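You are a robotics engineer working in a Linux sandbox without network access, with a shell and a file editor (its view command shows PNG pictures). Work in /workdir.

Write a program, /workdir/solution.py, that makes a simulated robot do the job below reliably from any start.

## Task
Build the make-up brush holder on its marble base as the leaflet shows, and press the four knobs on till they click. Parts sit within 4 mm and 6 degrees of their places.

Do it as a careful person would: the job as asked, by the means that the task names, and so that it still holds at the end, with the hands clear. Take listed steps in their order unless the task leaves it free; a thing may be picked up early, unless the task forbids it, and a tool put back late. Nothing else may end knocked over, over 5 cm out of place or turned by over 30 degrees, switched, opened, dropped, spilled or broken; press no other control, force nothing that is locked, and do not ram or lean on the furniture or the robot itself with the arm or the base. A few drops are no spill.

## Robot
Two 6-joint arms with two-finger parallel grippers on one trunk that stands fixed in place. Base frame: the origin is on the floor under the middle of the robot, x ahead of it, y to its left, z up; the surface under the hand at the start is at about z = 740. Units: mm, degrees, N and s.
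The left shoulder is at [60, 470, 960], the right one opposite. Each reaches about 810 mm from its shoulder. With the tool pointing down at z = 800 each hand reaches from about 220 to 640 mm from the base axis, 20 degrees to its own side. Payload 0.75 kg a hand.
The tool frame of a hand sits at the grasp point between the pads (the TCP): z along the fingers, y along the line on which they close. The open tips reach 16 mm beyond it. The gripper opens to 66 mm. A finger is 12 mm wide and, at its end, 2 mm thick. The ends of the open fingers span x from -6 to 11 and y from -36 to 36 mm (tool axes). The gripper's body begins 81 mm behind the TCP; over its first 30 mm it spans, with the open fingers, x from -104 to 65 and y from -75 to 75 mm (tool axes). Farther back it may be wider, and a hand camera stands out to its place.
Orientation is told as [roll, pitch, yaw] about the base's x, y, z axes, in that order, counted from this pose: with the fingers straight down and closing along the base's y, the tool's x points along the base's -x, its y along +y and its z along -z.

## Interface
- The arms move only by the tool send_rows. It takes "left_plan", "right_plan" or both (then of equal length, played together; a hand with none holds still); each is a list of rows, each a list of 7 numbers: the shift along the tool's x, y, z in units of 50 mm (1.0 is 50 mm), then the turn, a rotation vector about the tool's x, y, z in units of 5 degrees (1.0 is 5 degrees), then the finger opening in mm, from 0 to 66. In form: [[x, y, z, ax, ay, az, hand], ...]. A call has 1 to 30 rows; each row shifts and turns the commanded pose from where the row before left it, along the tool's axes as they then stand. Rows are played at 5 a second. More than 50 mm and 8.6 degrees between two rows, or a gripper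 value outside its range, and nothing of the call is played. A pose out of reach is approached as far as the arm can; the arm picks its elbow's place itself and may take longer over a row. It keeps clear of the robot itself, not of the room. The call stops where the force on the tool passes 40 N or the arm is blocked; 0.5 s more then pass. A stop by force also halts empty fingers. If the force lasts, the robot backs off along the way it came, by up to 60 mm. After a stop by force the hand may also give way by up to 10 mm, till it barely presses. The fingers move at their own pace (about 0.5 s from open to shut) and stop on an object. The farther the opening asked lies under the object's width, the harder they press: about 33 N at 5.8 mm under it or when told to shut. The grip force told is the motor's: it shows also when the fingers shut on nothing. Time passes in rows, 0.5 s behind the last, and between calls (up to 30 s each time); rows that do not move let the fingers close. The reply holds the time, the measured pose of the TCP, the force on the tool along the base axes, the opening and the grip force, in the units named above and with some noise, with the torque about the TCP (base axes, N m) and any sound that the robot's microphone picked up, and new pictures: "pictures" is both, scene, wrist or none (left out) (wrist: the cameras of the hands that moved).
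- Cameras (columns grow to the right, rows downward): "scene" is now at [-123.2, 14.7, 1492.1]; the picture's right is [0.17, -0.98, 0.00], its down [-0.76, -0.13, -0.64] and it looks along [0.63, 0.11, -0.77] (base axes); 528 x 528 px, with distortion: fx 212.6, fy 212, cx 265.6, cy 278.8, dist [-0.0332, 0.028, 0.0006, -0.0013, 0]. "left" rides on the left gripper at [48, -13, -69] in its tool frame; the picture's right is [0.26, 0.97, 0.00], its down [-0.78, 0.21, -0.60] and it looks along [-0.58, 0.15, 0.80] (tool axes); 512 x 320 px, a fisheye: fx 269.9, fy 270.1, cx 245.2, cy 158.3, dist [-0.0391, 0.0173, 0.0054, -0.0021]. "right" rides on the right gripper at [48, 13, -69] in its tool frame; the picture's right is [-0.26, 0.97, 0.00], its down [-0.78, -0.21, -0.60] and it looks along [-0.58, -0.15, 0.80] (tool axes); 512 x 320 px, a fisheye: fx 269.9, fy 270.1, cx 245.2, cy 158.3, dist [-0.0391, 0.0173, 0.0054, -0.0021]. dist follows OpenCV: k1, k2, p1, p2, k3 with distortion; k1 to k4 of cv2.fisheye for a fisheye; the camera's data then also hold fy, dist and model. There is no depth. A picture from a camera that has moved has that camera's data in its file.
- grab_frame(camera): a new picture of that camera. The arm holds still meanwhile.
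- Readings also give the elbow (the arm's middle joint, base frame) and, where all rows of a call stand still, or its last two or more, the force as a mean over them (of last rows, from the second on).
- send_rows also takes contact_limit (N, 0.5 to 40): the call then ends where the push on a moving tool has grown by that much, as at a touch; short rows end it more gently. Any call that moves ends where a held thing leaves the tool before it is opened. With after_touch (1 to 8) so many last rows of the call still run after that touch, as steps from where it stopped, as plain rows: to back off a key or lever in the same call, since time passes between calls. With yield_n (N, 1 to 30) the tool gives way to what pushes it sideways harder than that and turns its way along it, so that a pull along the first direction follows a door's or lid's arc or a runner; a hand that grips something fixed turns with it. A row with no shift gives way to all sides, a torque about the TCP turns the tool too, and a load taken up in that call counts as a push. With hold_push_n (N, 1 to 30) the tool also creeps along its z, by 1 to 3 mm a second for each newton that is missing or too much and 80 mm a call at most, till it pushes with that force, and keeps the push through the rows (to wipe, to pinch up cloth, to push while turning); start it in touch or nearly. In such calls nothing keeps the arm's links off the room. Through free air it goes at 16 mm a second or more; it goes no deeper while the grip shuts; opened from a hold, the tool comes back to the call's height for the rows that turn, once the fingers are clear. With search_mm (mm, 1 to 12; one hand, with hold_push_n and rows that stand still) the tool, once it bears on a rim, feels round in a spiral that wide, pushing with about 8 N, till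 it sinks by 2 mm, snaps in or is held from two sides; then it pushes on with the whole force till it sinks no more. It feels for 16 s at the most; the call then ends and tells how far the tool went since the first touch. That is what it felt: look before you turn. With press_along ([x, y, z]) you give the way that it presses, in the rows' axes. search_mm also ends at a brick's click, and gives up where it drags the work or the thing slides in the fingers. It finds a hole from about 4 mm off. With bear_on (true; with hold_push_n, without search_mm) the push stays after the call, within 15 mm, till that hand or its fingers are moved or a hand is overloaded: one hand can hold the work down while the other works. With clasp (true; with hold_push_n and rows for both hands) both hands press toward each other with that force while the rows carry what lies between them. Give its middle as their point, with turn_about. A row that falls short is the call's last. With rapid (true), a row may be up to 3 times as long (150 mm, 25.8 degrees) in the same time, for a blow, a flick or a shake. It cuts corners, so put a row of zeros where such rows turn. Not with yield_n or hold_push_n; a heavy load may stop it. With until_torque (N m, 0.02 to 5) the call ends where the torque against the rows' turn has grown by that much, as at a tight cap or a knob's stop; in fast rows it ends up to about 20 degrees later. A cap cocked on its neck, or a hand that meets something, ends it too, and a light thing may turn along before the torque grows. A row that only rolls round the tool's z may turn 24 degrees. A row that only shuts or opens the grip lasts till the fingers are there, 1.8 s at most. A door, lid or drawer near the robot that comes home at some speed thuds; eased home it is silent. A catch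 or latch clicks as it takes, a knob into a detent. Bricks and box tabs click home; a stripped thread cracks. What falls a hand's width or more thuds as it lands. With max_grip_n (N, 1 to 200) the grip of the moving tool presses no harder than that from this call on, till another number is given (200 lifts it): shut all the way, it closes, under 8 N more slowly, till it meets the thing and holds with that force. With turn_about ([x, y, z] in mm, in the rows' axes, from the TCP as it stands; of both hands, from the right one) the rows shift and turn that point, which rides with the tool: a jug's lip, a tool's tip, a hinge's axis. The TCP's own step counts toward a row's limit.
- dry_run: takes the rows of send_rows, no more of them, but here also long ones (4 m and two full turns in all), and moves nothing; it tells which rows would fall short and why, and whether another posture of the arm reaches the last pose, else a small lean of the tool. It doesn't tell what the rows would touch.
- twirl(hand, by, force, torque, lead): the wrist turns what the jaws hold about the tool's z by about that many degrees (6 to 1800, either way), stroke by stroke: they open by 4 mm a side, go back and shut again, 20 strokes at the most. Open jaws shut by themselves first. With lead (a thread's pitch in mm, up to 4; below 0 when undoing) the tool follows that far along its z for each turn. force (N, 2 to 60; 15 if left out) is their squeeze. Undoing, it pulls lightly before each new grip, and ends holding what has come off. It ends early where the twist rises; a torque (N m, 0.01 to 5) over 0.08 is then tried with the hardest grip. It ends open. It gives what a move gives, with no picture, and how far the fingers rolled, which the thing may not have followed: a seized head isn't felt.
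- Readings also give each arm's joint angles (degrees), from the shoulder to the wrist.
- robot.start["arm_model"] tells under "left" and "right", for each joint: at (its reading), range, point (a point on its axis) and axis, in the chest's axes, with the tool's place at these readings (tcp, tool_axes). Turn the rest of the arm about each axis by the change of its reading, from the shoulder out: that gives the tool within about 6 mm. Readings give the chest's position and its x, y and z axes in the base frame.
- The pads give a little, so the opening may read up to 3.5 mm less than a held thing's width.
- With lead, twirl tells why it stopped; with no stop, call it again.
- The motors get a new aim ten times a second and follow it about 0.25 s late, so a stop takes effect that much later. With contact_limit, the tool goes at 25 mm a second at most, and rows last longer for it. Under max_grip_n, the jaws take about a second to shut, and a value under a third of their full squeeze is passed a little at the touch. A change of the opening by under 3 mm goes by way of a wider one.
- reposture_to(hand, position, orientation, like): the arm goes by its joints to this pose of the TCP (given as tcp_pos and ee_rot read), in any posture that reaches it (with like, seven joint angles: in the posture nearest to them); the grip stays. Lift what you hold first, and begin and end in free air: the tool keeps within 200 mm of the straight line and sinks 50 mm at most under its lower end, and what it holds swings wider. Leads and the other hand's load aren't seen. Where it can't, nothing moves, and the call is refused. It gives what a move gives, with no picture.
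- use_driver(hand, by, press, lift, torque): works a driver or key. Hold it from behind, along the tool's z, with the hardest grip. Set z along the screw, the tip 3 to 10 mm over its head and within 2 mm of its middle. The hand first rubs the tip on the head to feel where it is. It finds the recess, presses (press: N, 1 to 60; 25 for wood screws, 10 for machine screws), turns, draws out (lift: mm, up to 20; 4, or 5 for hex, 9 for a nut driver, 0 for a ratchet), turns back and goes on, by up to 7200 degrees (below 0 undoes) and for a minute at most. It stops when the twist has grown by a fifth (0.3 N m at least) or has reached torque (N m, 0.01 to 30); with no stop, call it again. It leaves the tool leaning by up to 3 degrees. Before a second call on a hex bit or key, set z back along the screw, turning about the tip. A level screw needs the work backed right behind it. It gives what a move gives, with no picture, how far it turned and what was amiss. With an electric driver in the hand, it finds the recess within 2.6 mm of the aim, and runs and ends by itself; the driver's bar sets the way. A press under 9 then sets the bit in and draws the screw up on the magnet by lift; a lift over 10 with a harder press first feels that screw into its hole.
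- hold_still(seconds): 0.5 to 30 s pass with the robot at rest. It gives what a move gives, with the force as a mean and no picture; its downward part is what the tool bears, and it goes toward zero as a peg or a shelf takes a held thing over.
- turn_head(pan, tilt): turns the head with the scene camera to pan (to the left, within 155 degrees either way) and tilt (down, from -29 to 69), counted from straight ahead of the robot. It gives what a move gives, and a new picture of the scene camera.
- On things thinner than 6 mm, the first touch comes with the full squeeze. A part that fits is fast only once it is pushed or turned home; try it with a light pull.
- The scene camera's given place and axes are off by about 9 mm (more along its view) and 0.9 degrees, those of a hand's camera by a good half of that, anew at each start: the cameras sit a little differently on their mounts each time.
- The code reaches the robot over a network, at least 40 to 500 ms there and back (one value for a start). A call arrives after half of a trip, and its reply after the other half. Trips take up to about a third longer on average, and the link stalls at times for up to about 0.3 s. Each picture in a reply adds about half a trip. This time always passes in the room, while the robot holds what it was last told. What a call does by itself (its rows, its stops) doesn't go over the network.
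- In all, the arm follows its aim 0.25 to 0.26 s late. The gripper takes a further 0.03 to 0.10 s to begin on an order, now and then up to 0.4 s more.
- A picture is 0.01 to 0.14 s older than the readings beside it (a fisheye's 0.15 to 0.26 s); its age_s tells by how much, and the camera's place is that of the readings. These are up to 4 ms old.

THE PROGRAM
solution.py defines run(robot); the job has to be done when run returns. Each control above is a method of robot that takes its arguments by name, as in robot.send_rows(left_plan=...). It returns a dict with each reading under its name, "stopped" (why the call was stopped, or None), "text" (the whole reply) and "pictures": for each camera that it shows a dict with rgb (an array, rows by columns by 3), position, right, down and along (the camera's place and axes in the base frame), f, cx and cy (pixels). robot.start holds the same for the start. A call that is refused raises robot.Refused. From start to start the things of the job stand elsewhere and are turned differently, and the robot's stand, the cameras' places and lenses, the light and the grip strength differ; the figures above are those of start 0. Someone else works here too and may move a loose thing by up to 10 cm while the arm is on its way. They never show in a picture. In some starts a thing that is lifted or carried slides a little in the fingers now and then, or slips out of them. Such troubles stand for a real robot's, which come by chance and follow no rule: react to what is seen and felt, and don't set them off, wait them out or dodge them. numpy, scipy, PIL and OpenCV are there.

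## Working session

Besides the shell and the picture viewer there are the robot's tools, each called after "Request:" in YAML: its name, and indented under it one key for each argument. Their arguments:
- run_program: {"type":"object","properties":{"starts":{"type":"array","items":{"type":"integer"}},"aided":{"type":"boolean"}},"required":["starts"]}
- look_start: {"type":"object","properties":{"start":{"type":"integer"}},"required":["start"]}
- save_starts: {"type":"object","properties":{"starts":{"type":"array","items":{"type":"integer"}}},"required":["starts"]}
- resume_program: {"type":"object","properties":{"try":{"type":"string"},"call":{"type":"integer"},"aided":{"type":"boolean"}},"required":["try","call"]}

Start 0 reads:
t: 0.0
left_tcp_pos: [361.1, 208.8, 1010.8]
left_ee_rot: [0.6, 0.6, -0.2]
left_ft_force: [-0.1, 0.4, 0.2]
left_ft_torque: [0.0, -0.04, -0.01]
left_width: 65.9
left_gripper_force: 0.1
left_joint angles: [40.9, 8.7, 0.0, 88.4, 0.0, 83.8, 40.7]
left_elbow: [139.0, 402.0, 1247.9]
right_tcp_pos: [378.6, -173.6, 978.3]
right_ee_rot: [-0.7, 0.7, 0.3]
right_ft_force: [-0.5, -0.1, 0.3]
right_ft_torque: [-0.01, -0.05, 0.04]
right_width: 65.9
right_gripper_force: 0.0
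right_joint angles: [42.9, 16.7, 0.0, 83.3, 0.0, 81.0, 42.6]
right_elbow: [165.0, -372.0, 1229.8]
chest position: [0.0, -0.1, 959.9]
chest axes: [[1.0, 0.0, 0.0], [0.0, 1.0, 0.0], [0.0, 0.0, 1.0]]
head pan, tilt: [9.9, 50.1]
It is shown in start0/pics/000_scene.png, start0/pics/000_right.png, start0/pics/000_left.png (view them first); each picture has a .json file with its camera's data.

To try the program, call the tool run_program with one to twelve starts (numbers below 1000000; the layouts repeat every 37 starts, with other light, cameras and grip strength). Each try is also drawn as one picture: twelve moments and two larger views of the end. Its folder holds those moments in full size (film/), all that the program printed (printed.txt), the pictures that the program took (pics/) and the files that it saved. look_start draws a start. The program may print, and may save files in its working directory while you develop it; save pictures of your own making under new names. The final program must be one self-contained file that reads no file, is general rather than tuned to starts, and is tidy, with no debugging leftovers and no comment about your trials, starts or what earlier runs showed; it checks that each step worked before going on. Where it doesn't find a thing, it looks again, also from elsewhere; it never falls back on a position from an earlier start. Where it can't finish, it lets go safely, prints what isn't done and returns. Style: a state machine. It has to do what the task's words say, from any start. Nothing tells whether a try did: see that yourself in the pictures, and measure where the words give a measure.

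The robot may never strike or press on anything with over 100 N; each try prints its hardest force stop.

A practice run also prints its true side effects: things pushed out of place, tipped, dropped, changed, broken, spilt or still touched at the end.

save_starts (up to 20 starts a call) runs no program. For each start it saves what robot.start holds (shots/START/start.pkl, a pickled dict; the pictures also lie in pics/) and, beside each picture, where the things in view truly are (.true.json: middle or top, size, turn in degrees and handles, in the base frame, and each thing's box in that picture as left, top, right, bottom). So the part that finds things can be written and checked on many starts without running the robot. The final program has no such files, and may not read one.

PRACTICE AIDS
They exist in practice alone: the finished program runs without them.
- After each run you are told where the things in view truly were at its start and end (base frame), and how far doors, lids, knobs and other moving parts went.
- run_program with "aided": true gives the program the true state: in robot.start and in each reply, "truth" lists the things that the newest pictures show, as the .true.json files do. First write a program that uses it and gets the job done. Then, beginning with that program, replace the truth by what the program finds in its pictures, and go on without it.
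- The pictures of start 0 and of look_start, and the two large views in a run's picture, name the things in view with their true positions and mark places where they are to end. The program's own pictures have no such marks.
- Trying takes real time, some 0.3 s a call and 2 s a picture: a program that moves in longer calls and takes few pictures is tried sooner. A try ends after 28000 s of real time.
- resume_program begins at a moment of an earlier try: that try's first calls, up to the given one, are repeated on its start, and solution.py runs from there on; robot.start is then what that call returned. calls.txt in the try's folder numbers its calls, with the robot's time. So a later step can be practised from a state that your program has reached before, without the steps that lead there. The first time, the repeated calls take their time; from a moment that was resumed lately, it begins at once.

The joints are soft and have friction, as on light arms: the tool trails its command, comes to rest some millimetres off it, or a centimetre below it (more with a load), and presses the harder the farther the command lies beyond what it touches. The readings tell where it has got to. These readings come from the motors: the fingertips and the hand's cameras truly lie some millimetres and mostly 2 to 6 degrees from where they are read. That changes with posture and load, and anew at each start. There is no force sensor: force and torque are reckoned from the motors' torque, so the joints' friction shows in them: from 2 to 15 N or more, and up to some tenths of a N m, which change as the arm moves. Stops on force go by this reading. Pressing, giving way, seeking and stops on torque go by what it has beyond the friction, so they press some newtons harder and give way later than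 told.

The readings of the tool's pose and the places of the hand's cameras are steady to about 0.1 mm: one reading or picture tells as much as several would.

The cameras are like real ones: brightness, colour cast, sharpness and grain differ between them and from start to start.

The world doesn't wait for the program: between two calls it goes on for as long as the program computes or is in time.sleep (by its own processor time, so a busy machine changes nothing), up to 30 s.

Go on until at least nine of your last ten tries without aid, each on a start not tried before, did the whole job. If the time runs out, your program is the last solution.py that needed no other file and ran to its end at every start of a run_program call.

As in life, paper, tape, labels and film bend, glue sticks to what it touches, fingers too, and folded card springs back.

```bash
cd /workdir; ls -laR . | head -50; cat start0/pics/*.json; nproc; free -g; python -V; pip list 2>/dev/null
```

```text
.:
total 16
drwxr-xr-x  4 agent agent 4096 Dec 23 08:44 .
drwxr-xr-x 22 root  root  4096 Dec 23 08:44 ..
drwxr-xr-x  2 agent agent 4096 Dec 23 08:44 pics
drwxr-xr-x  3 agent agent 4096 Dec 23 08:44 start0

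./pics:
total 8
drwxr-xr-x 2 agent agent 4096 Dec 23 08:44 .
drwxr-xr-x 4 agent agent 4096 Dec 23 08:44 ..

./start0:
total 12
drwxr-xr-x 3 agent agent 4096 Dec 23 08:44 .
drwxr-xr-x 4 agent agent 4096 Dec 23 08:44 ..
drwxr-xr-x 2 agent agent 4096 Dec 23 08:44 pics

./start0/pics:
total 804
drwxr-xr-x 2 agent agent   4096 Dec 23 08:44 .
drwxr-xr-x 3 agent agent   4096 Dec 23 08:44 ..
-rw-r--r-- 1 agent agent    273 Jan  1  1970 000_left.json
-rw-r--r-- 1 agent agent 220180 Jan  1  1970 000_left.png
-rw-r--r-- 1 agent agent    276 Jan  1  1970 000_right.json
-rw-r--r-- 1 agent agent 219016 Jan  1  1970 000_right.png
-rw-r--r-- 1 agent agent    272 Jan  1  1970 000_scene.json
-rw-r--r-- 1 agent agent 357616 Jan  1  1970 000_scene.png
{"position": [314.5, 195.5, 1081.6], "right": [-0.2519, 0.9677, 0.0121], "down": [0.7823, 0.1962, 0.5912], "along": [0.5697, 0.1584, -0.8064], "f": 269.9, "cx": 245.2, "cy": 158.3, "fy": 270.1, "dist": [-0.0391, 0.0173, 0.0054, -0.0021], "model": "fisheye", "age_s": 0.207}{"position": [331.5, -159.8, 1049.6], "right": [0.2525, 0.9674, -0.0143], "down": [0.7828, -0.1956, 0.5909], "along": [0.5688, -0.1605, -0.8067], "f": 269.9, "cx": 245.2, "cy": 158.3, "fy": 270.1, "dist": [-0.0391, 0.0173, 0.0054, -0.0021], "model": "fisheye", "age_s": 0.212}{"position": [-123.2, 14.7, 1492.1], "right": [0.1726, -0.985, 0.0], "down": [-0.7562, -0.1325, -0.6408], "along": [0.6312, 0.1106, -0.7677], "f": 212.6, "cx": 265.6, "cy": 278.8, "fy": 212.0, "dist": [-0.0332, 0.028, 0.0006, -0.0013, 0], "model": "radial", "age_s": 0.09}2
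               total        used        free      shared  buff/cache   available
Mem:               3           0           3           0           0           3
Swap:              0           0           0
Python 3.13.15
```

View /workdir/start0/pics/000_scene.png

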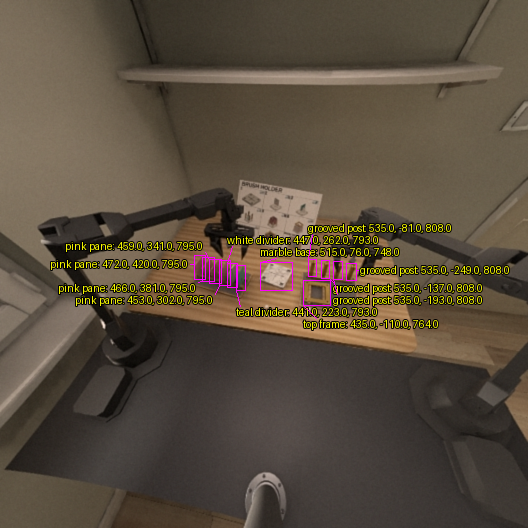

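View /workdir/start0/pics/000_left.png

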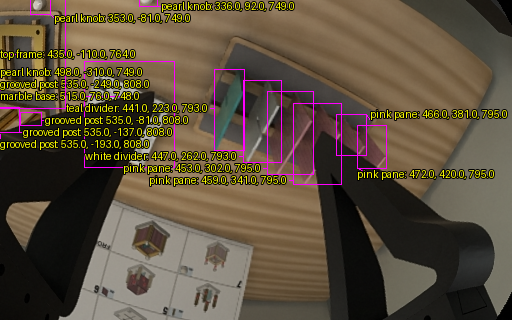

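View /workdir/start0/pics/000_right.png

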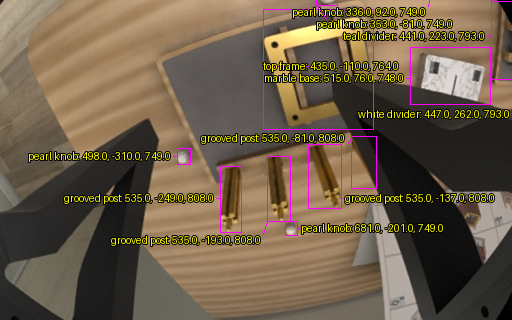

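Request:
save_starts:
  starts: [0,1,2,3,4,5,6,7,8,9,10,11,12,13,14,15,16,17,18,19]

```text
shots/0: start.pkl, pics/000_scene.true.json, pics/000_right.true.json, pics/000_left.true.json
shots/1: start.pkl, pics/000_scene.true.json, pics/000_right.true.json, pics/000_left.true.json
shots/2: start.pkl, pics/000_scene.true.json, pics/000_right.true.json, pics/000_left.true.json
shots/3: start.pkl, pics/000_scene.true.json, pics/000_right.true.json, pics/000_left.true.json
shots/4: start.pkl, pics/000_scene.true.json, pics/000_right.true.json, pics/000_left.true.json
shots/5: start.pkl, pics/000_scene.true.json, pics/000_right.true.json, pics/000_left.true.json
shots/6: start.pkl, pics/000_scene.true.json, pics/000_right.true.json, pics/000_left.true.json
shots/7: start.pkl, pics/000_scene.true.json, pics/000_right.true.json, pics/000_left.true.json
shots/8: start.pkl, pics/000_scene.true.json, pics/000_right.true.json, pics/000_left.true.json
shots/9: start.pkl, pics/000_scene.true.json, pics/000_right.true.json, pics/000_left.true.json
shots/10: start.pkl, pics/000_scene.true.json, pics/000_right.true.json, pics/000_left.true.json
shots/11: start.pkl, pics/000_scene.true.json, pics/000_right.true.json, pics/000_left.true.json
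shots/12: start.pkl, pics/000_scene.true.json, pics/000_right.true.json, pics/000_left.true.json
shots/13: start.pkl, pics/000_scene.true.json, pics/000_right.true.json, pics/000_left.true.json
shots/14: start.pkl, pics/000_scene.true.json, pics/000_right.true.json, pics/000_left.true.json
shots/15: start.pkl, pics/000_scene.true.json, pics/000_right.true.json, pics/000_left.true.json
shots/16: start.pkl, pics/000_scene.true.json, pics/000_right.true.json, pics/000_left.true.json
shots/17: start.pkl, pics/000_scene.true.json, pics/000_right.true.json, pics/000_left.true.json
shots/18: start.pkl, pics/000_scene.true.json, pics/000_right.true.json, pics/000_left.true.json
shots/19: start.pkl, pics/000_scene.true.json, pics/000_right.true.json, pics/000_left.true.json
```

Request:
look_start:
  start: 1

```text
t: 0.0
left_tcp_pos: [316.7, 155.8, 1044.4]
left_ee_rot: [0.6, 0.5, -0.1]
left_ft_force: [0.2, 0.5, -0.4]
left_ft_torque: [0.05, 0.01, 0.04]
left_width: 66.0
left_gripper_force: 0.1
left_joint angles: [50.7, 9.6, 0.0, 80.8, 0.1, 90.5, 50.5]
left_elbow: [129.1, 386.0, 1246.2]
right_tcp_pos: [331.9, -119.6, 1050.3]
right_ee_rot: [-0.7, 0.6, 0.4]
right_ft_force: [-0.5, -0.3, -0.2]
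right_ft_torque: [-0.04, 0.03, -0.02]
right_width: 66.0
right_gripper_force: 0.0
right_joint angles: [52.2, 17.6, 0.0, 68.3, 0.1, 95.1, 51.7]
right_elbow: [150.0, -353.8, 1227.8]
chest position: [-0.1, 0.0, 960.1]
chest axes: [[1.0, 0.0004, 0.0], [-0.0004, 1.0, 0.0], [0.0, 0.0, 1.0]]
head pan, tilt: [8.5, 48.8]
pictures: runs/002_start1/pics/000_scene.png, runs/002_start1/pics/000_right.png, runs/002_start1/pics/000_left.png
```

```bash
cd /workdir; ls -R shots/0 runs; for c in scene left right; do echo; echo $c; cat shots/0/pics/000_$c.true.json; done; python -c "
import pickle
d=pickle.load(open('shots/0/start.pkl','rb'))
for k,v in d.items():
    if k=='pictures':
        for c,p in v.items(): print(c,{a:(b if a!='rgb' else b.shape) for a,b in p.items()})
    else: print(k,repr(v))
"; python -c "
import sys,pkgutil
print(sorted(m.name for m in pkgutil.iter_modules() if 'site-packages' in str(m.module_finder)))
import cv2,numpy,scipy;print(cv2.__version__,numpy.__version__,scipy.__version__)"; which gcc g++ cc
```

```text
runs:
002_start1

runs/002_start1:
pics

runs/002_start1/pics:
000_left.json
000_left.png
000_right.json
000_right.png
000_scene.json
000_scene.png

shots/0:
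pics
start.pkl

shots/0/pics:
000_left.json
000_left.png
000_left.true.json
000_right.json
000_right.png
000_right.true.json
000_scene.json
000_scene.png
000_scene.true.json

scene
{"time_s": 0.0, "things": [{"name": "marble base", "centre": [515.0, 76.0, 748.0], "size": [120.0, 120.0, 17.0], "yaw": -106.0, "tilt": 0, "foot_top_z": [740.0, 757.0], "box": [260, 262, 292, 290]}, {"name": "pink pane", "centre": [472.0, 420.0, 795.0], "size": [79.0, 3.0, 83.0], "yaw": -9.0, "tilt": 1, "foot_top_z": [753.0, 836.0], "box": [194, 255, 205, 279]}, {"name": "pink pane", "centre": [466.0, 381.0, 795.0], "size": [79.0, 3.0, 83.0], "yaw": -9.0, "tilt": 1, "foot_top_z": [753.0, 836.0], "box": [202, 257, 214, 281]}, {"name": "pink pane", "centre": [459.0, 341.0, 795.0], "size": [79.0, 3.0, 83.0], "yaw": -9.0, "tilt": 1, "foot_top_z": [753.0, 836.0], "box": [209, 259, 221, 283]}, {"name": "pink pane", "centre": [453.0, 302.0, 795.0], "size": [79.0, 3.0, 83.0], "yaw": -9.0, "tilt": 1, "foot_top_z": [753.0, 836.0], "box": [219, 260, 230, 285]}, {"name": "white divider", "centre": [447.0, 262.0, 793.0], "size": [77.0, 3.0, 80.0], "yaw": -9.0, "tilt": 2, "foot_top_z": [753.0, 833.0], "box": [227, 263, 237, 287]}, {"name": "teal divider", "centre": [441.0, 223.0, 793.0], "size": [77.0, 3.0, 80.0], "yaw": -9.0, "tilt": 2, "foot_top_z": [753.0, 833.0], "box": [236, 265, 245, 290]}, {"name": "grooved post", "centre": [535.0, -81.0, 808.0], "size": [16.0, 16.0, 112.0], "yaw": -90.0, "tilt": 0, "foot_top_z": [752.0, 864.0], "box": [308, 259, 316, 276]}, {"name": "grooved post", "centre": [535.0, -137.0, 808.0], "size": [16.0, 16.0, 112.0], "yaw": -90.0, "tilt": 0, "foot_top_z": [752.0, 864.0], "box": [321, 260, 329, 278]}, {"name": "grooved post", "centre": [535.0, -193.0, 808.0], "size": [16.0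, 16.0, 112.0], "yaw": -90.0, "tilt": 0, "foot_top_z": [752.0, 864.0], "box": [333, 261, 342, 279]}, {"name": "grooved post", "centre": [535.0, -249.0, 808.0], "size": [16.0, 16.0, 112.0], "yaw": -90.0, "tilt": 0, "foot_top_z": [752.0, 864.0], "box": [346, 263, 356, 280]}, {"name": "top frame", "centre": [435.0, -110.0, 764.0], "size": [108.0, 108.0, 6.0], "yaw": -90.0, "tilt": 0, "foot_top_z": [761.0, 767.0], "box": [303, 280, 330, 305]}, {"name": "pearl knob", "centre": [681.0, -201.0, 749.0], "size": [18.0, 18.0, 18.0], "yaw": -51.0, "tilt": 0, "foot_top_z": [740.0, 758.0]}, {"name": "pearl knob", "centre": [498.0, -310.0, 749.0], "size": [18.0, 18.0, 18.0], "yaw": 68.0, "tilt": 0, "foot_top_z": [740.0, 758.0]}, {"name": "pearl knob", "centre": [336.0, 92.0, 749.0], "size": [18.0, 18.0, 18.0], "yaw": -127.0, "tilt": 0, "foot_top_z": [740.0, 758.0]}, {"name": "pearl knob", "centre": [353.0, -81.0, 749.0], "size": [18.0, 18.0, 18.0], "yaw": -77.0, "tilt": 0, "foot_top_z": [740.0, 758.0]}]}
left
{"time_s": 0.0, "things": [{"name": "marble base", "centre": [515.0, 76.0, 748.0], "size": [120.0, 120.0, 17.0], "yaw": -106.0, "tilt": 0, "foot_top_z": [740.0, 757.0], "box": [84, 61, 174, 167]}, {"name": "pink pane", "centre": [472.0, 420.0, 795.0], "size": [79.0, 3.0, 83.0], "yaw": -9.0, "tilt": 1, "foot_top_z": [753.0, 836.0], "box": [357, 125, 386, 168]}, {"name": "pink pane", "centre": [466.0, 381.0, 795.0], "size": [79.0, 3.0, 83.0], "yaw": -9.0, "tilt": 1, "foot_top_z": [753.0, 836.0], "box": [336, 114, 366, 155]}, {"name": "pink pane", "centre": [459.0, 341.0, 795.0], "size": [79.0, 3.0, 83.0], "yaw": -9.0, "tilt": 1, "foot_top_z": [753.0, 836.0], "box": [293, 103, 341, 184]}, {"name": "pink pane", "centre": [453.0, 302.0, 795.0], "size": [79.0, 3.0, 83.0], "yaw": -9.0,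 "tilt": 1, "foot_top_z": [753.0, 836.0], "box": [267, 91, 313, 174]}, {"name": "white divider", "centre": [447.0, 262.0, 793.0], "size": [77.0, 3.0, 80.0], "yaw": -9.0, "tilt": 2, "foot_top_z": [753.0, 833.0], "box": [243, 80, 281, 162]}, {"name": "teal divider", "centre": [441.0, 223.0, 793.0], "size": [77.0, 3.0, 80.0], "yaw": -9.0, "tilt": 2, "foot_top_z": [753.0, 833.0], "box": [214, 69, 244, 150]}, {"name": "grooved post", "centre": [535.0, -81.0, 808.0], "size": [16.0, 16.0, 112.0], "yaw": -90.0, "tilt": 0, "foot_top_z": [752.0, 864.0], "box": [20, 112, 41, 125]}, {"name": "grooved post", "centre": [535.0, -137.0, 808.0], "size": [16.0, 16.0, 112.0], "yaw": -90.0, "tilt": 0, "foot_top_z": [752.0, 864.0], "box": [-12, 107, 19, 132]}, {"name": "grooved post", "centre": [535.0, -193.0, 808.0], "size": [16.0, 16.0, 112.0], "yaw": -90.0, "tilt": 0, "foot_top_z": [752.0, 864.0], "box": [-32, 103, -1, 128]}, {"name": "grooved post", "centre": [535.0, -249.0, 808.0], "size": [16.0, 16.0, 112.0], "yaw": -90.0, "tilt": 0, "foot_top_z": [752.0, 864.0], "box": [-55, 99, -19, 132]}, {"name": "top frame", "centre": [435.0, -110.0, 764.0], "size": [108.0, 108.0, 6.0], "yaw": -90.0, "tilt": 0, "foot_top_z": [761.0, 767.0], "box": [-21, -2, 65, 108]}, {"name": "pearl knob", "centre": [681.0, -201.0, 749.0], "size": [18.0, 18.0, 18.0], "yaw": -51.0, "tilt": 0, "foot_top_z": [740.0, 758.0]}, {"name": "pearl knob", "centre": [498.0, -310.0, 749.0], "size": [18.0, 18.0, 18.0], "yaw": 68.0, "tilt": 0, "foot_top_z": [740.0, 758.0], "box": [-43, 74, -32, 89]}, {"name": "pearl knob", "centre": [336.0, 92.0, 749.0], "size": [18.0, 18.0, 18.0], "yaw": -127.0, "tilt": 0, "foot_top_z": [740.0, 758.0], "box": [139, -11, 157, 6]}, {"name": "pearl knob", "centre": [353.0, -81.0, 749.0], "size":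 [18.0, 18.0, 18.0], "yaw": -77.0, "tilt": 0, "foot_top_z": [740.0, 758.0], "box": [30, -7, 50, 14]}]}
right
{"time_s": 0.0, "things": [{"name": "marble base", "centre": [515.0, 76.0, 748.0], "size": [120.0, 120.0, 17.0], "yaw": -106.0, "tilt": 0, "foot_top_z": [740.0, 757.0], "box": [410, 47, 490, 104]}, {"name": "pink pane", "centre": [472.0, 420.0, 795.0], "size": [79.0, 3.0, 83.0], "yaw": -9.0, "tilt": 1, "foot_top_z": [753.0, 836.0]}, {"name": "pink pane", "centre": [466.0, 381.0, 795.0], "size": [79.0, 3.0, 83.0], "yaw": -9.0, "tilt": 1, "foot_top_z": [753.0, 836.0]}, {"name": "pink pane", "centre": [459.0, 341.0, 795.0], "size": [79.0, 3.0, 83.0], "yaw": -9.0, "tilt": 1, "foot_top_z": [753.0, 836.0]}, {"name": "pink pane", "centre": [453.0, 302.0, 795.0], "size": [79.0, 3.0, 83.0], "yaw": -9.0, "tilt": 1, "foot_top_z": [753.0, 836.0]}, {"name": "white divider", "centre": [447.0, 262.0, 793.0], "size": [77.0, 3.0, 80.0], "yaw": -9.0, "tilt": 2, "foot_top_z": [753.0, 833.0], "box": [522, 42, 531, 51]}, {"name": "teal divider", "centre": [441.0, 223.0, 793.0], "size": [77.0, 3.0, 80.0], "yaw": -9.0, "tilt": 2, "foot_top_z": [753.0, 833.0], "box": [491, 1, 540, 79]}, {"name": "grooved post", "centre": [535.0, -81.0, 808.0], "size": [16.0, 16.0, 112.0], "yaw": -90.0, "tilt": 0, "foot_top_z": [752.0, 864.0], "box": [351, 136, 376, 188]}, {"name": "grooved post", "centre": [535.0, -137.0, 808.0], "size": [16.0, 16.0, 112.0], "yaw": -90.0, "tilt": 0, "foot_top_z": [752.0, 864.0], "box": [308, 144, 341, 208]}, {"name": "grooved post", "centre": [535.0, -193.0, 808.0], "size": [16.0, 16.0, 112.0], "yaw": -90.0, "tilt": 0, "foot_top_z": [752.0, 864.0], "box": [267, 156, 290, 221]}, {"name": "grooved post", "centre": [535.0, -249.0, 808.0], "size": [16.0, 16.0, 112.0], "yaw":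 -90.0, "tilt": 0, "foot_top_z": [752.0, 864.0], "box": [220, 166, 241, 232]}, {"name": "top frame", "centre": [435.0, -110.0, 764.0], "size": [108.0, 108.0, 6.0], "yaw": -90.0, "tilt": 0, "foot_top_z": [761.0, 767.0], "box": [263, 9, 373, 129]}, {"name": "pearl knob", "centre": [681.0, -201.0, 749.0], "size": [18.0, 18.0, 18.0], "yaw": -51.0, "tilt": 0, "foot_top_z": [740.0, 758.0], "box": [285, 221, 297, 235]}, {"name": "pearl knob", "centre": [498.0, -310.0, 749.0], "size": [18.0, 18.0, 18.0], "yaw": 68.0, "tilt": 0, "foot_top_z": [740.0, 758.0], "box": [177, 148, 190, 164]}, {"name": "pearl knob", "centre": [336.0, 92.0, 749.0], "size": [18.0, 18.0, 18.0], "yaw": -127.0, "tilt": 0, "foot_top_z": [740.0, 758.0], "box": [432, -43, 458, -16]}, {"name": "pearl knob", "centre": [353.0, -81.0, 749.0], "size": [18.0, 18.0, 18.0], "yaw": -77.0, "tilt": 0, "foot_top_z": [740.0, 758.0], "box": [316, -14, 337, 5]}]}stopped None
text 't: 0.0\nleft_tcp_pos: [361.1, 208.8, 1010.8]\nleft_ee_rot: [0.6, 0.6, -0.2]\nleft_ft_force: [-0.1, 0.4, 0.2]\nleft_ft_torque: [0.0, -0.04, -0.01]\nleft_width: 65.9\nleft_gripper_force: 0.1\nleft_joint angles: [40.9, 8.7, 0.0, 88.4, 0.0, 83.8, 40.7]\nleft_elbow: [139.0, 402.0, 1247.9]\nright_tcp_pos: [378.6, -173.6, 978.3]\nright_ee_rot: [-0.7, 0.7, 0.3]\nright_ft_force: [-0.5, -0.1, 0.3]\nright_ft_torque: [-0.01, -0.05, 0.04]\nright_width: 65.9\nright_gripper_force: 0.0\nright_joint angles: [42.9, 16.7, 0.0, 83.3, 0.0, 81.0, 42.6]\nright_elbow: [165.0, -372.0, 1229.8]\nchest position: [0.0, -0.1, 959.9]\nchest axes: [[1.0, 0.0, 0.0], [0.0, 1.0, 0.0], [0.0, 0.0, 1.0]]\nhead pan, tilt: [9.9, 50.1]'
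t 0.0
left_tcp_pos [361.1, 208.8, 1010.8]
left_ee_rot [0.6, 0.6, -0.2]
left_ft_force [-0.1, 0.4, 0.2]
left_ft_torque [0.0, -0.04, -0.01]
left_width 65.9
left_gripper_force 0.1
left_joint angles [40.9, 8.7, 0.0, 88.4, 0.0, 83.8, 40.7]
left_elbow [139.0, 402.0, 1247.9]
right_tcp_pos [378.6, -173.6, 978.3]
right_ee_rot [-0.7, 0.7, 0.3]
right_ft_force [-0.5, -0.1, 0.3]
right_ft_torque [-0.01, -0.05, 0.04]
right_width 65.9
right_gripper_force 0.0
right_joint angles [42.9, 16.7, 0.0, 83.3, 0.0, 81.0, 42.6]
right_elbow [165.0, -372.0, 1229.8]
chest position [0.0, -0.1, 959.9]
chest axes [[1.0, 0.0, 0.0], [0.0, 1.0, 0.0], [0.0, 0.0, 1.0]]
head pan, tilt [9.9, 50.1]
scene {'position': array([-123.2,   14.7, 1492.1]), 'right': array([ 0.1726, -0.985 ,  0.    ]), 'down': array([-0.7562, -0.1325, -0.6408]), 'along': array([ 0.6312,  0.1106, -0.7677]), 'f': 212.6, 'cx': 265.6, 'cy': 278.8, 'fy': 212.0, 'dist': array([-0.0332,  0.028 ,  0.0006, -0.0013,  0.    ]), 'model': 'radial', 'age_s': 0.09, 'rgb': (528, 528, 3)}
right {'position': array([ 331.5, -159.8, 1049.6]), 'right': array([ 0.2525,  0.9674, -0.0143]), 'down': array([ 0.7828, -0.1956,  0.5909]), 'along': array([ 0.5688, -0.1605, -0.8067]), 'f': 269.9, 'cx': 245.2, 'cy': 158.3, 'fy': 270.1, 'dist': array([-0.0391,  0.0173,  0.0054, -0.0021]), 'model': 'fisheye', 'age_s': 0.212, 'rgb': (320, 512, 3)}
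left {'position': array([ 314.5,  195.5, 1081.6]), 'right': array([-0.2519,  0.9677,  0.0121]), 'down': array([0.7823, 0.1962, 0.5912]), 'along': array([ 0.5697,  0.1584, -0.8064]), 'f': 269.9, 'cx': 245.2, 'cy': 158.3, 'fy': 270.1, 'dist': array([-0.0391,  0.0173,  0.0054, -0.0021]), 'model': 'fisheye', 'age_s': 0.207, 'rgb': (320, 512, 3)}
arm_model {'left': {'at': [40.94, 8.65, 0.0, 88.44, 0.02, 83.8, 40.68], 'range': [[-175.0, 175.0], [-104.0, 70.0], [0.0, 0.0], [2.0, 178.0], [-175.0, 175.0], [-105.0, 126.0], [-175.0, 175.0]], 'point': [[60.0, 470.0, -48.0], [60.0, 470.0, 0.0], [60.0, 470.0, 0.0], [138.6, 401.8, 287.6], [288.5, 271.8, 262.9], [363.5, 206.8, 250.6], [362.2, 207.8, 145.8]], 'axis': [[0.0, 0.0, -1.0], [0.6553, 0.7554, 0.0], [0.0, 0.0, 0.0], [0.6553, 0.7554, 0.0], [-0.7496, 0.6502, 0.1235], [0.6552, 0.7554, -0.0003], [0.012, -0.01, 0.9999]], 'slides': [False, False, False, False, False, False, False], 'tcp': [361.1, 208.8, 50.9], 'tool_axes': [[-0.9999, 0.0037, 0.0112], [0.0038, 0.9999, 0.0099], [-0.0112, 0.01, -0.9999]]}, 'right': {'at': [42.94, 16.69, 0.0, 83.32, -0.03, 81.01, 42.64], 'range': [[-175.0, 175.0], [-104.0, 70.0], [0.0, 0.0], [2.0, 178.0], [-175.0, 175.0], [-105.0, 126.0], [-175.0, 175.0]], 'point': [[60.0, -470.0, -48.1], [60.0, -470.0, 0.0], [60.0, -470.0, 0.0], [164.8, -372.5, 270.3], [309.0, -238.3, 235.5], [381.1, -171.2, 218.1], [379.8, -172.5, 113.4]], 'axis': [[0.0, 0.0, 1.0], [-0.6812, 0.7321, 0.0], [0.0, 0.0, 0.0], [-0.6812, 0.7321, 0.0], [0.7209, 0.6709, -0.1738], [-0.6813, 0.732, -0.0005], [-0.0126, -0.0125, -0.9998]], 'slides': [False, False, False, False, False, False, False], 'tcp': [378.7, -173.7, 18.4], 'tool_axes': [[-0.9999, -0.0045, 0.0119], [-0.0046, 0.9999, -0.0124], [-0.0118, -0.0125, -0.9999]]}}
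['OpenGL', 'PIL', 'absl', 'etils', 'fsspec', 'glfw', 'importlib_resources', 'mujoco', 'numpy', 'scipy', 'typing_extensions', 'zipp']
4.12.0 2.3.5 1.16.1which: no gcc in (/usr/local/sbin:/usr/local/bin:/usr/sbin:/usr/bin:/sbin:/bin)
which: no g++ in (/usr/local/sbin:/usr/local/bin:/usr/sbin:/usr/bin:/sbin:/bin)
which: no cc in (/usr/local/sbin:/usr/local/bin:/usr/sbin:/usr/bin:/sbin:/bin)
```

View /workdir/runs/002_start1/pics/000_scene.png

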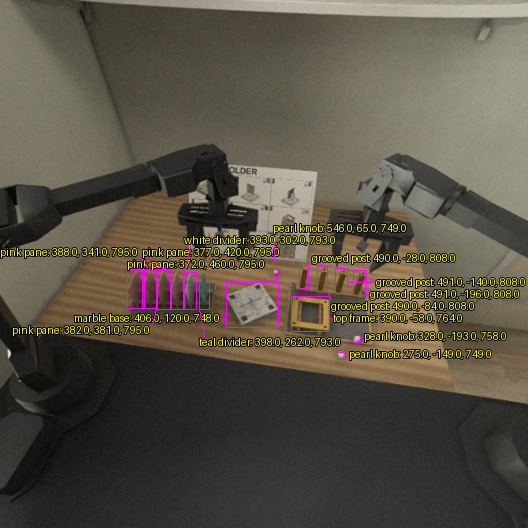

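```bash
cd /workdir; mkdir -p tmp dev; cat > dev/mont.py <<'E'
import sys,cv2,numpy as np
def mont(ims,cols,out):
    h=max(i.shape[0] for i in ims);w=max(i.shape[1] for i in ims)
    rows=(len(ims)+cols-1)//cols
    M=np.zeros((rows*h,cols*w,3),np.uint8)
    for k,i in enumerate(ims):
        r,c=divmod(k,cols);M[r*h:r*h+i.shape[0],c*w:c*w+i.shape[1]]=i
    cv2.imwrite(out,M)
if __name__=='__main__':
    out=sys.argv[1];cols=int(sys.argv[2]);s=float(sys.argv[3])
    ims=[]
    for f in sys.argv[4:]:
        i=cv2.imread(f);i=cv2.resize(i,None,fx=s,fy=s,interpolation=cv2.INTER_CUBIC if s>=1 else cv2.INTER_AREA)
        cv2.putText(i,'/'.join(f.split('/')[-3:])[-34:],(3,14),0,0.45,(0,255,255),1);ims.append(i)
    mont(ims,cols,out)
E
python - <<'E'
import json,pickle,numpy as np,cv2,sys
sys.path.insert(0,'dev')
from mont import mont
ims=[]
for s in range(20):
    d=pickle.load(open(f'shots/{s}/start.pkl','rb'))
    t=json.load(open(f'shots/{s}/pics/000_scene.true.json'))['things']
    p=d['pictures']['scene']
    print(s,'cam',p['position'],p['f'],p['rgb'].shape,d['head pan, tilt'],d['left_tcp_pos'],d['right_tcp_pos'],d['arm_model']['left']['point'][1],d['chest position'],d['pictures']['left']['f'],d['pictures']['left']['rgb'].shape)
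    seen={}
    for x in t:
        seen.setdefault(x['name'],[]).append((*[int(v) for v in x['centre']],int(x['yaw'])))
    for k,v in seen.items(): print('    ',k,v)
    b=np.array([x['box'] for x in t if 'box' in x]);c=(b[:,:2].min(0)+b[:,2:].max(0))/2
    w=(b[:,2].max()-b[:,0].min())/2+25
    M=np.array([[400/w,0,400-c[0]*400/w],[0,400/w,290-c[1]*400/w]])
    ims.append(cv2.warpAffine(p['rgb'][...,::-1],M,(800,450),flags=cv2.INTER_CUBIC))
mont(ims[:6],2,'tmp/a.png');mont(ims[6:12],2,'tmp/b.png')
E
```

```text
0 cam [-123.2   14.7 1492.1] 212.6 (528, 528, 3) [9.9, 50.1] [361.1, 208.8, 1010.8] [378.6, -173.6, 978.3] [60.0, 470.0, 0.0] [0.0, -0.1, 959.9] 269.9 (320, 512, 3)
     marble base [(515, 76, 748, -106)]
     pink pane [(472, 420, 795, -9), (466, 381, 795, -9), (459, 341, 795, -9), (453, 302, 795, -9)]
     white divider [(447, 262, 793, -9)]
     teal divider [(441, 223, 793, -9)]
     grooved post [(535, -81, 808, -90), (535, -137, 808, -90), (535, -193, 808, -90), (535, -249, 808, -90)]
     top frame [(435, -110, 764, -90)]
     pearl knob [(681, -201, 749, -51), (498, -310, 749, 68), (336, 92, 749, -127), (353, -81, 749, -77)]
1 cam [-121.5   12.7 1494.1] 294.3 (528, 528, 3) [8.5, 48.8] [316.7, 155.8, 1044.4] [331.9, -119.6, 1050.3] [60.0, 470.0, 0.0] [-0.1, 0.0, 960.1] 269.9 (320, 512, 3)
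     marble base [(406, 120, 748, 126)]
     pink pane [(372, 460, 795, 8), (377, 420, 795, 8), (382, 381, 795, 8), (388, 341, 795, 8)]
     white divider [(393, 302, 793, 8)]
     teal divider [(398, 262, 793, 8)]
     grooved post [(490, -28, 808, -89), (490, -84, 808, -89), (491, -140, 808, -89), (491, -196, 808, -89)]
     top frame [(390, -58, 764, -89)]
     pearl knob [(328, -193, 758, 70), (275, -149, 749, -21), (546, 65, 749, 144), (673, -137, 749, -178)]
2 cam [-137.7    9.1 1475.5] 233.6 (528, 528, 3) [7.5, 62.3] [356.8, 216.2, 990.0] [336.4, -106.4, 1047.7] [60.0, 470.0, 0.0] [-0.1, -0.0, 959.8] 269.9 (320, 512, 3)
     marble base [(420, 140, 748, -92)]
     pink pane [(445, 455, 795, -10), (438, 415, 795, -10), (431, 376, 795, -10), (424, 337, 795, -10)]
     white divider [(417, 297, 793, -10)]
     teal divider [(410, 258, 793, -10)]
     grooved post [(462, -23, 808, -86), (466, -79, 808, -86), (469, -135, 808, -86), (473, -190, 808, -86)]
     top frame [(364, -58, 764, -86)]
     pearl knob [(426, -304, 749, 77), (306, 69, 749, -50), (562, -6, 749, 84)]
     pane board [(427, 355, 752, -100)]
3 cam [-137.4   10.3 1476. ] 262.4 (528, 528, 3) [8.4, 62.0] [361.2, 210.3, 1046.3] [285.5, -41.8, 1044.4] [60.0, 470.0, 0.0] [0.1, 0.1, 960.2] 269.9 (320, 512, 3)
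     marble base [(436, 72, 748, -49)]
     pink pane [(431, 402, 795, 2), (432, 362, 795, 2), (434, 322, 795, 2), (435, 282, 795, 2)]
     white divider [(437, 242, 793, 2)]
     teal divider [(439, 202, 793, 2)]
     grooved post [(535, -81, 808, -90), (535, -137, 808, -90), (535, -193, 808, -90), (535, -249, 808, -90)]
     top frame [(435, -110, 764, -90)]
     pearl knob [(294, 109, 749, 92), (447, -299, 749, -44), (650, -65, 749, 28), (573, -41, 749, 112)]
4 cam [-137.3   16.6 1477.2] 227.1 (528, 528, 3) [13.4, 61.0] [316.9, 156.6, 1075.5] [323.4, -139.7, 1008.6] [60.0, 470.0, 0.0] [-0.0, 0.1, 960.1] 269.9 (320, 512, 3)
     marble base [(401, 61, 748, 67)]
     pink pane [(306, 412, 795, 6), (310, 372, 795, 6), (314, 332, 795, 6), (318, 292, 795, 6)]
     white divider [(322, 253, 793, 6)]
     teal divider [(326, 213, 793, 6)]
     grooved post [(430, -88, 808, -91), (429, -144, 808, -91), (428, -200, 808, -91), (427, -256, 808, -91)]
     top frame [(330, -115, 764, -91)]
     pearl knob [(292, -223, 758, 46), (520, -169, 749, -92), (588, -194, 749, 72)]
     post board [(357, -170, 751, -91)]
5 cam [-116.6    7.4 1500.6] 232.1 (528, 528, 3) [4.7, 44.6] [355.7, 218.9, 1063.4] [343.2, -78.8, 1029.1] [60.0, 470.0, 0.0] [-0.0, 0.0, 960.0] 269.9 (320, 512, 3)
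     marble base [(350, 122, 748, 35)]
     pink pane [(482, 455, 795, 2), (484, 415, 795, 2), (486, 375, 795, 2), (487, 335, 795, 2)]
     white divider [(489, 295, 793, 2)]
     teal divider [(491, 255, 793, 2)]
     grooved post [(535, -31, 808, -90), (535, -87, 808, -90), (535, -143, 808, -90), (535, -199, 808, -90)]
     top frame [(435, -60, 764, -90)]
     pearl knob [(484, -307, 749, -168), (598, -4, 749, -140), (594, 125, 749, 114)]
     post board [(463, -115, 751, -90)]
6 cam [-137.3   16.8 1477.2] 222.1 (528, 528, 3) [13.6, 61.0] [380.8, 169.9, 991.2] [263.5, -117.2, 1076.8] [60.0, 470.0, 0.0] [-0.1, -0.0, 960.1] 269.9 (320, 512, 3)
     marble base [(395, 82, 748, -111)]
     pink pane [(336, 413, 795, -1), (335, 373, 795, -1), (334, 333, 795, -1), (333, 293, 795, -1)]
     white divider [(333, 253, 793, -1)]
     teal divider [(332, 213, 793, -1)]
     grooved post [(435, -81, 808, -90), (435, -137, 808, -90), (435, -193, 808, -90), (435, -249, 808, -90)]
     top frame [(335, -110, 764, -90)]
     pearl knob [(530, -165, 749, -141), (409, -28, 749, 76), (263, 30, 749, -19), (280, -234, 758, -79)]
7 cam [-133.7   -6.3 1479. ] 210.0 (528, 528, 3) [-4.9, 59.6] [309.9, 170.7, 1068.4] [260.5, -125.2, 1081.1] [60.0, 470.0, 0.0] [0.1, 0.1, 960.0] 269.9 (320, 512, 3)
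     marble base [(480, 83, 748, -170)]
     pink pane [(376, 408, 795, 2), (377, 368, 795, 2), (378, 328, 795, 2), (380, 289, 795, 2)]
     white divider [(381, 249, 793, 2)]
     teal divider [(382, 209, 793, 2)]
     grooved post [(435, -81, 808, -90), (435, -137, 808, -90), (435, -193, 808, -90), (435, -249, 808, -90)]
     top frame [(335, -110, 764, -90)]
     pearl knob [(510, -446, 749, 60), (573, -162, 749, 0), (559, -209, 749, -137), (373, -18, 749, 43)]
8 cam [-123.9    9.  1490.1] 278.2 (528, 528, 3) [6.1, 51.5] [368.5, 196.4, 1039.7] [330.6, -122.1, 1005.9] [60.0, 470.0, 0.0] [-0.1, 0.0, 959.9] 269.9 (320, 512, 3)
     marble base [(401, 81, 748, 76)]
     pink pane [(461, 405, 795, 4), (464, 365, 795, 4), (467, 326, 795, 4), (470, 286, 795, 4)]
     white divider [(473, 246, 793, 4)]
     teal divider [(476, 206, 793, 4)]
     grooved post [(534, -72, 808, -91), (533, -128, 808, -91), (532, -184, 808, -91), (531, -240, 808, -91)]
     top frame [(434, -99, 764, -91)]
     pearl knob [(513, -298, 749, 84), (294, 63, 749, 154), (355, -297, 749, -130), (555, 81, 749, -121)]
9 cam [-122.9   11.9 1491.8] 253.5 (528, 528, 3) [8.1, 50.3] [418.7, 285.6, 1046.8] [352.3, -682.8, 989.9] [60.0, 470.0, 0.0] [0.0, 0.1, 960.0] 269.9 (320, 512, 3)
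     marble base [(372, 122, 748, -29)]
     pink pane [(550, 457, 795, -7), (545, 417, 795, -7), (540, 378, 795, -7), (535, 338, 795, -7)]
     white divider [(530, 299, 793, -7)]
     teal divider [(524, 259, 793, -7)]
     grooved post [(585, -31, 808, -90), (585, -87, 808, -90), (585, -143, 808, -90), (585, -199, 808, -90)]
     top frame [(485, -60, 764, -90)]
     pearl knob [(543, 33, 749, 15), (607, 2, 758, 94), (616, -331, 749, -100)]
     pane board [(537, 357, 752, -97)]
10 cam [-132.5    3.7 1480.1] 245.5 (528, 528, 3) [2.9, 58.8] [427.2, 250.2, 987.3] [336.2, -105.6, 1041.7] [60.0, 470.0, 0.0] [-0.1, -0.1, 960.0] 269.9 (320, 512, 3)
     marble base [(380, 77, 748, 158)]
     pink pane [(396, 409, 795, 12), (404, 370, 795, 12), (413, 331, 795, 12), (421, 292, 795, 12)]
     white divider [(429, 253, 793, 12)]
     teal divider [(437, 214, 793, 12)]
     grooved post [(538, -79, 808, -90), (538, -135, 808, -90), (539, -191, 808, -90), (539, -247, 808, -90)]
     top frame [(438, -108, 764, -90)]
     pearl knob [(353, -273, 749, 170), (606, -90, 749, 153), (523, -277, 758, -178), (283, -135, 749, -16)]
11 cam [-1.2180e+02  3.0000e-01  1.4924e+03] 216.8 (528, 528, 3) [0.2, 50.0] [350.6, 227.2, 1040.3] [351.0, -686.4, 1021.7] [60.0, 470.0, 0.0] [-0.0, -0.1, 959.9] 269.9 (320, 512, 3)
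     marble base [(511, 82, 748, 22)]
     pink pane [(444, 412, 795, 3), (446, 372, 795, 3), (448, 332, 795, 3), (451, 292, 795, 3)]
     white divider [(453, 252, 793, 3)]
     teal divider [(455, 212, 793, 3)]
     grooved post [(535, -81, 808, -90), (535, -137, 808, -90), (535, -193, 808, -90), (535, -249, 808, -90)]
     top frame [(435, -110, 764, -90)]
     pearl knob [(480, -340, 749, 171), (314, -58, 749, 106)]
     pane board [(450, 311, 752, -87)]
12 cam [-127.6    8.8 1485.6] 280.8 (528, 528, 3) [6.3, 54.6] [412.3, 217.6, 1001.5] [334.4, -112.3, 1023.2] [60.0, 470.0, 0.0] [-0.0, -0.2, 960.0] 269.9 (320, 512, 3)
     marble base [(486, 68, 748, -98)]
     pink pane [(537, 418, 795, 0), (538, 378, 795, 0), (538, 338, 795, 0), (538, 298, 795, 0)]
     white divider [(539, 259, 793, 0)]
     teal divider [(539, 219, 793, 0)]
     grooved post [(585, -81, 808, -90), (585, -137, 808, -90), (585, -193, 808, -90), (585, -249, 808, -90)]
     top frame [(485, -110, 764, -90)]
     pearl knob [(329, 22, 749, -167), (652, 74, 749, -82), (383, -171, 749, 31)]
     pane board [(538, 317, 752, -90)]
13 cam [-135.6   10.  1477.6] 290.6 (528, 528, 3) [8.0, 60.7] [259.9, 127.6, 1084.0] [321.4, -719.1, 981.3] [60.0, 470.0, 0.0] [-0.0, -0.2, 960.1] 269.9 (320, 512, 3)
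     marble base [(399, 74, 748, -116)]
     pink pane [(395, 413, 795, 12), (403, 374, 795, 12), (412, 335, 795, 12), (421, 296, 795, 12)]
     white divider [(429, 257, 793, 12)]
     teal divider [(438, 218, 793, 12)]
     grooved post [(535, -81, 808, -90), (535, -137, 808, -90), (535, -193, 808, -90), (535, -249, 808, -90)]
     top frame [(435, -110, 764, -90)]
     pearl knob [(683, -293, 749, 169), (546, -42, 758, 145), (296, -209, 749, -103), (340, -246, 749, 106)]
14 cam [-134.5    8.8 1478.5] 250.5 (528, 528, 3) [7.0, 60.0] [315.7, 158.2, 1049.3] [341.7, -84.1, 989.3] [60.0, 470.0, 0.0] [-0.1, -0.2, 960.1] 269.9 (320, 512, 3)
     marble base [(535, 90, 748, -78)]
     pink pane [(484, 415, 795, 10), (491, 376, 795, 10), (498, 336, 795, 10), (506, 297, 795, 10)]
     white divider [(513, 258, 793, 10)]
     teal divider [(520, 219, 793, 10)]
     grooved post [(535, -81, 808, -90), (535, -137, 808, -90), (535, -193, 808, -90), (535, -249, 808, -90)]
     top frame [(435, -110, 764, -90)]
     pearl knob [(280, 105, 749, 157), (510, -287, 758, -152), (325, -265, 749, -8)]
     post board [(463, -165, 751, -90)]
15 cam [-115.2    1.8 1502.6] 290.3 (528, 528, 3) [1.1, 43.4] [392.5, 139.5, 974.1] [310.4, -168.5, 1063.5] [60.0, 470.0, 0.0] [0.1, 0.1, 960.0] 269.9 (320, 512, 3)
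     marble base [(459, 75, 748, -79)]
     pink pane [(426, 401, 795, 20), (440, 364, 795, 20), (453, 326, 795, 20), (467, 288, 795, 20)]
     white divider [(480, 251, 793, 20)]
     teal divider [(494, 213, 793, 20)]
     grooved post [(516, -78, 808, -89), (516, -134, 808, -89), (517, -190, 808, -89), (517, -246, 808, -89)]
     top frame [(416, -108, 764, -89)]
     pearl knob [(505, -357, 749, -1), (291, -311, 749, 0), (601, 76, 749, 161), (631, -138, 749, 8)]
16 cam [-116.2   10.  1501.6] 250.9 (528, 528, 3) [6.3, 44.0] [368.0, 367.4, 1032.2] [352.5, -1.6, 952.5] [60.0, 470.0, 0.0] [-0.0, 0.0, 959.7] 269.9 (320, 512, 3)
     marble base [(414, 182, 748, 54)]
     pink pane [(484, 516, 795, -10), (477, 477, 795, -10), (470, 437, 795, -10), (464, 398, 795, -10)]
     white divider [(457, 359, 793, -10)]
     teal divider [(450, 319, 793, -10)]
     grooved post [(507, 17, 808, -90), (507, -39, 808, -90), (508, -95, 808, -90), (508, -151, 808, -90)]
     top frame [(407, -13, 764, -90)]
     pearl knob [(564, -4, 749, 148), (294, 86, 749, 30), (452, -231, 749, 152)]
     post board [(435, -68, 751, -90)]
17 cam [-127.9    3.9 1484.8] 247.8 (528, 528, 3) [2.8, 55.2] [318.7, 151.0, 1057.4] [332.9, -116.6, 1014.7] [60.0, 470.0, 0.0] [-0.2, -0.0, 959.9] 269.9 (320, 512, 3)
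     marble base [(519, 119, 748, -71)]
     pink pane [(414, 461, 795, 11), (422, 422, 795, 11), (430, 383, 795, 11), (437, 343, 795, 11)]
     white divider [(445, 304, 793, 11)]
     teal divider [(453, 265, 793, 11)]
     grooved post [(429, -42, 808, -85), (433, -98, 808, -85), (438, -154, 808, -85), (443, -209, 808, -85)]
     top frame [(331, -79, 764, -85)]
     pearl knob [(361, 31, 749, -121), (628, -212, 749, -155), (573, -67, 749, 41), (440, -337, 749, 139)]
18 cam [-123.4   -3.  1490.2] 236.7 (528, 528, 3) [-2.0, 51.4] [367.2, 198.5, 1009.5] [318.8, -151.6, 1022.7] [60.0, 470.0, 0.0] [-0.0, 0.1, 960.0] 269.9 (320, 512, 3)
     marble base [(557, 82, 748, 177)]
     pink pane [(440, 419, 795, -4), (437, 379, 795, -4), (435, 339, 795, -4), (432, 299, 795, -4)]
     white divider [(429, 259, 793, -4)]
     teal divider [(426, 219, 793, -4)]
     grooved post [(483, -70, 808, -83), (490, -126, 808, -83), (498, -181, 808, -83), (505, -237, 808, -83)]
     top frame [(388, -112, 764, -83)]
     pearl knob [(304, -336, 749, -169), (457, -187, 758, 118), (565, -439, 749, -27), (393, -222, 758, 159)]
19 cam [-118.1    9.5 1498.4] 209.5 (528, 528, 3) [6.1, 46.0] [357.5, 215.7, 1020.4] [338.3, -98.4, 991.0] [60.0, 470.0, 0.0] [0.1, 0.0, 959.9] 269.9 (320, 512, 3)
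     marble base [(320, 65, 748, 10)]
     pink pane [(455, 403, 795, -7), (451, 363, 795, -7), (446, 323, 795, -7), (441, 283, 795, -7)]
     white divider [(437, 244, 793, -7)]
     teal divider [(432, 204, 793, -7)]
     grooved post [(422, -75, 808, -75), (437, -130, 808, -75), (451, -184, 808, -75), (465, -238, 808, -75)]
     top frame [(333, -129, 764, -75)]
     pearl knob [(440, 39, 749, -118), (317, -270, 758, -5), (395, -46, 758, 177), (517, -300, 749, 126)]
```

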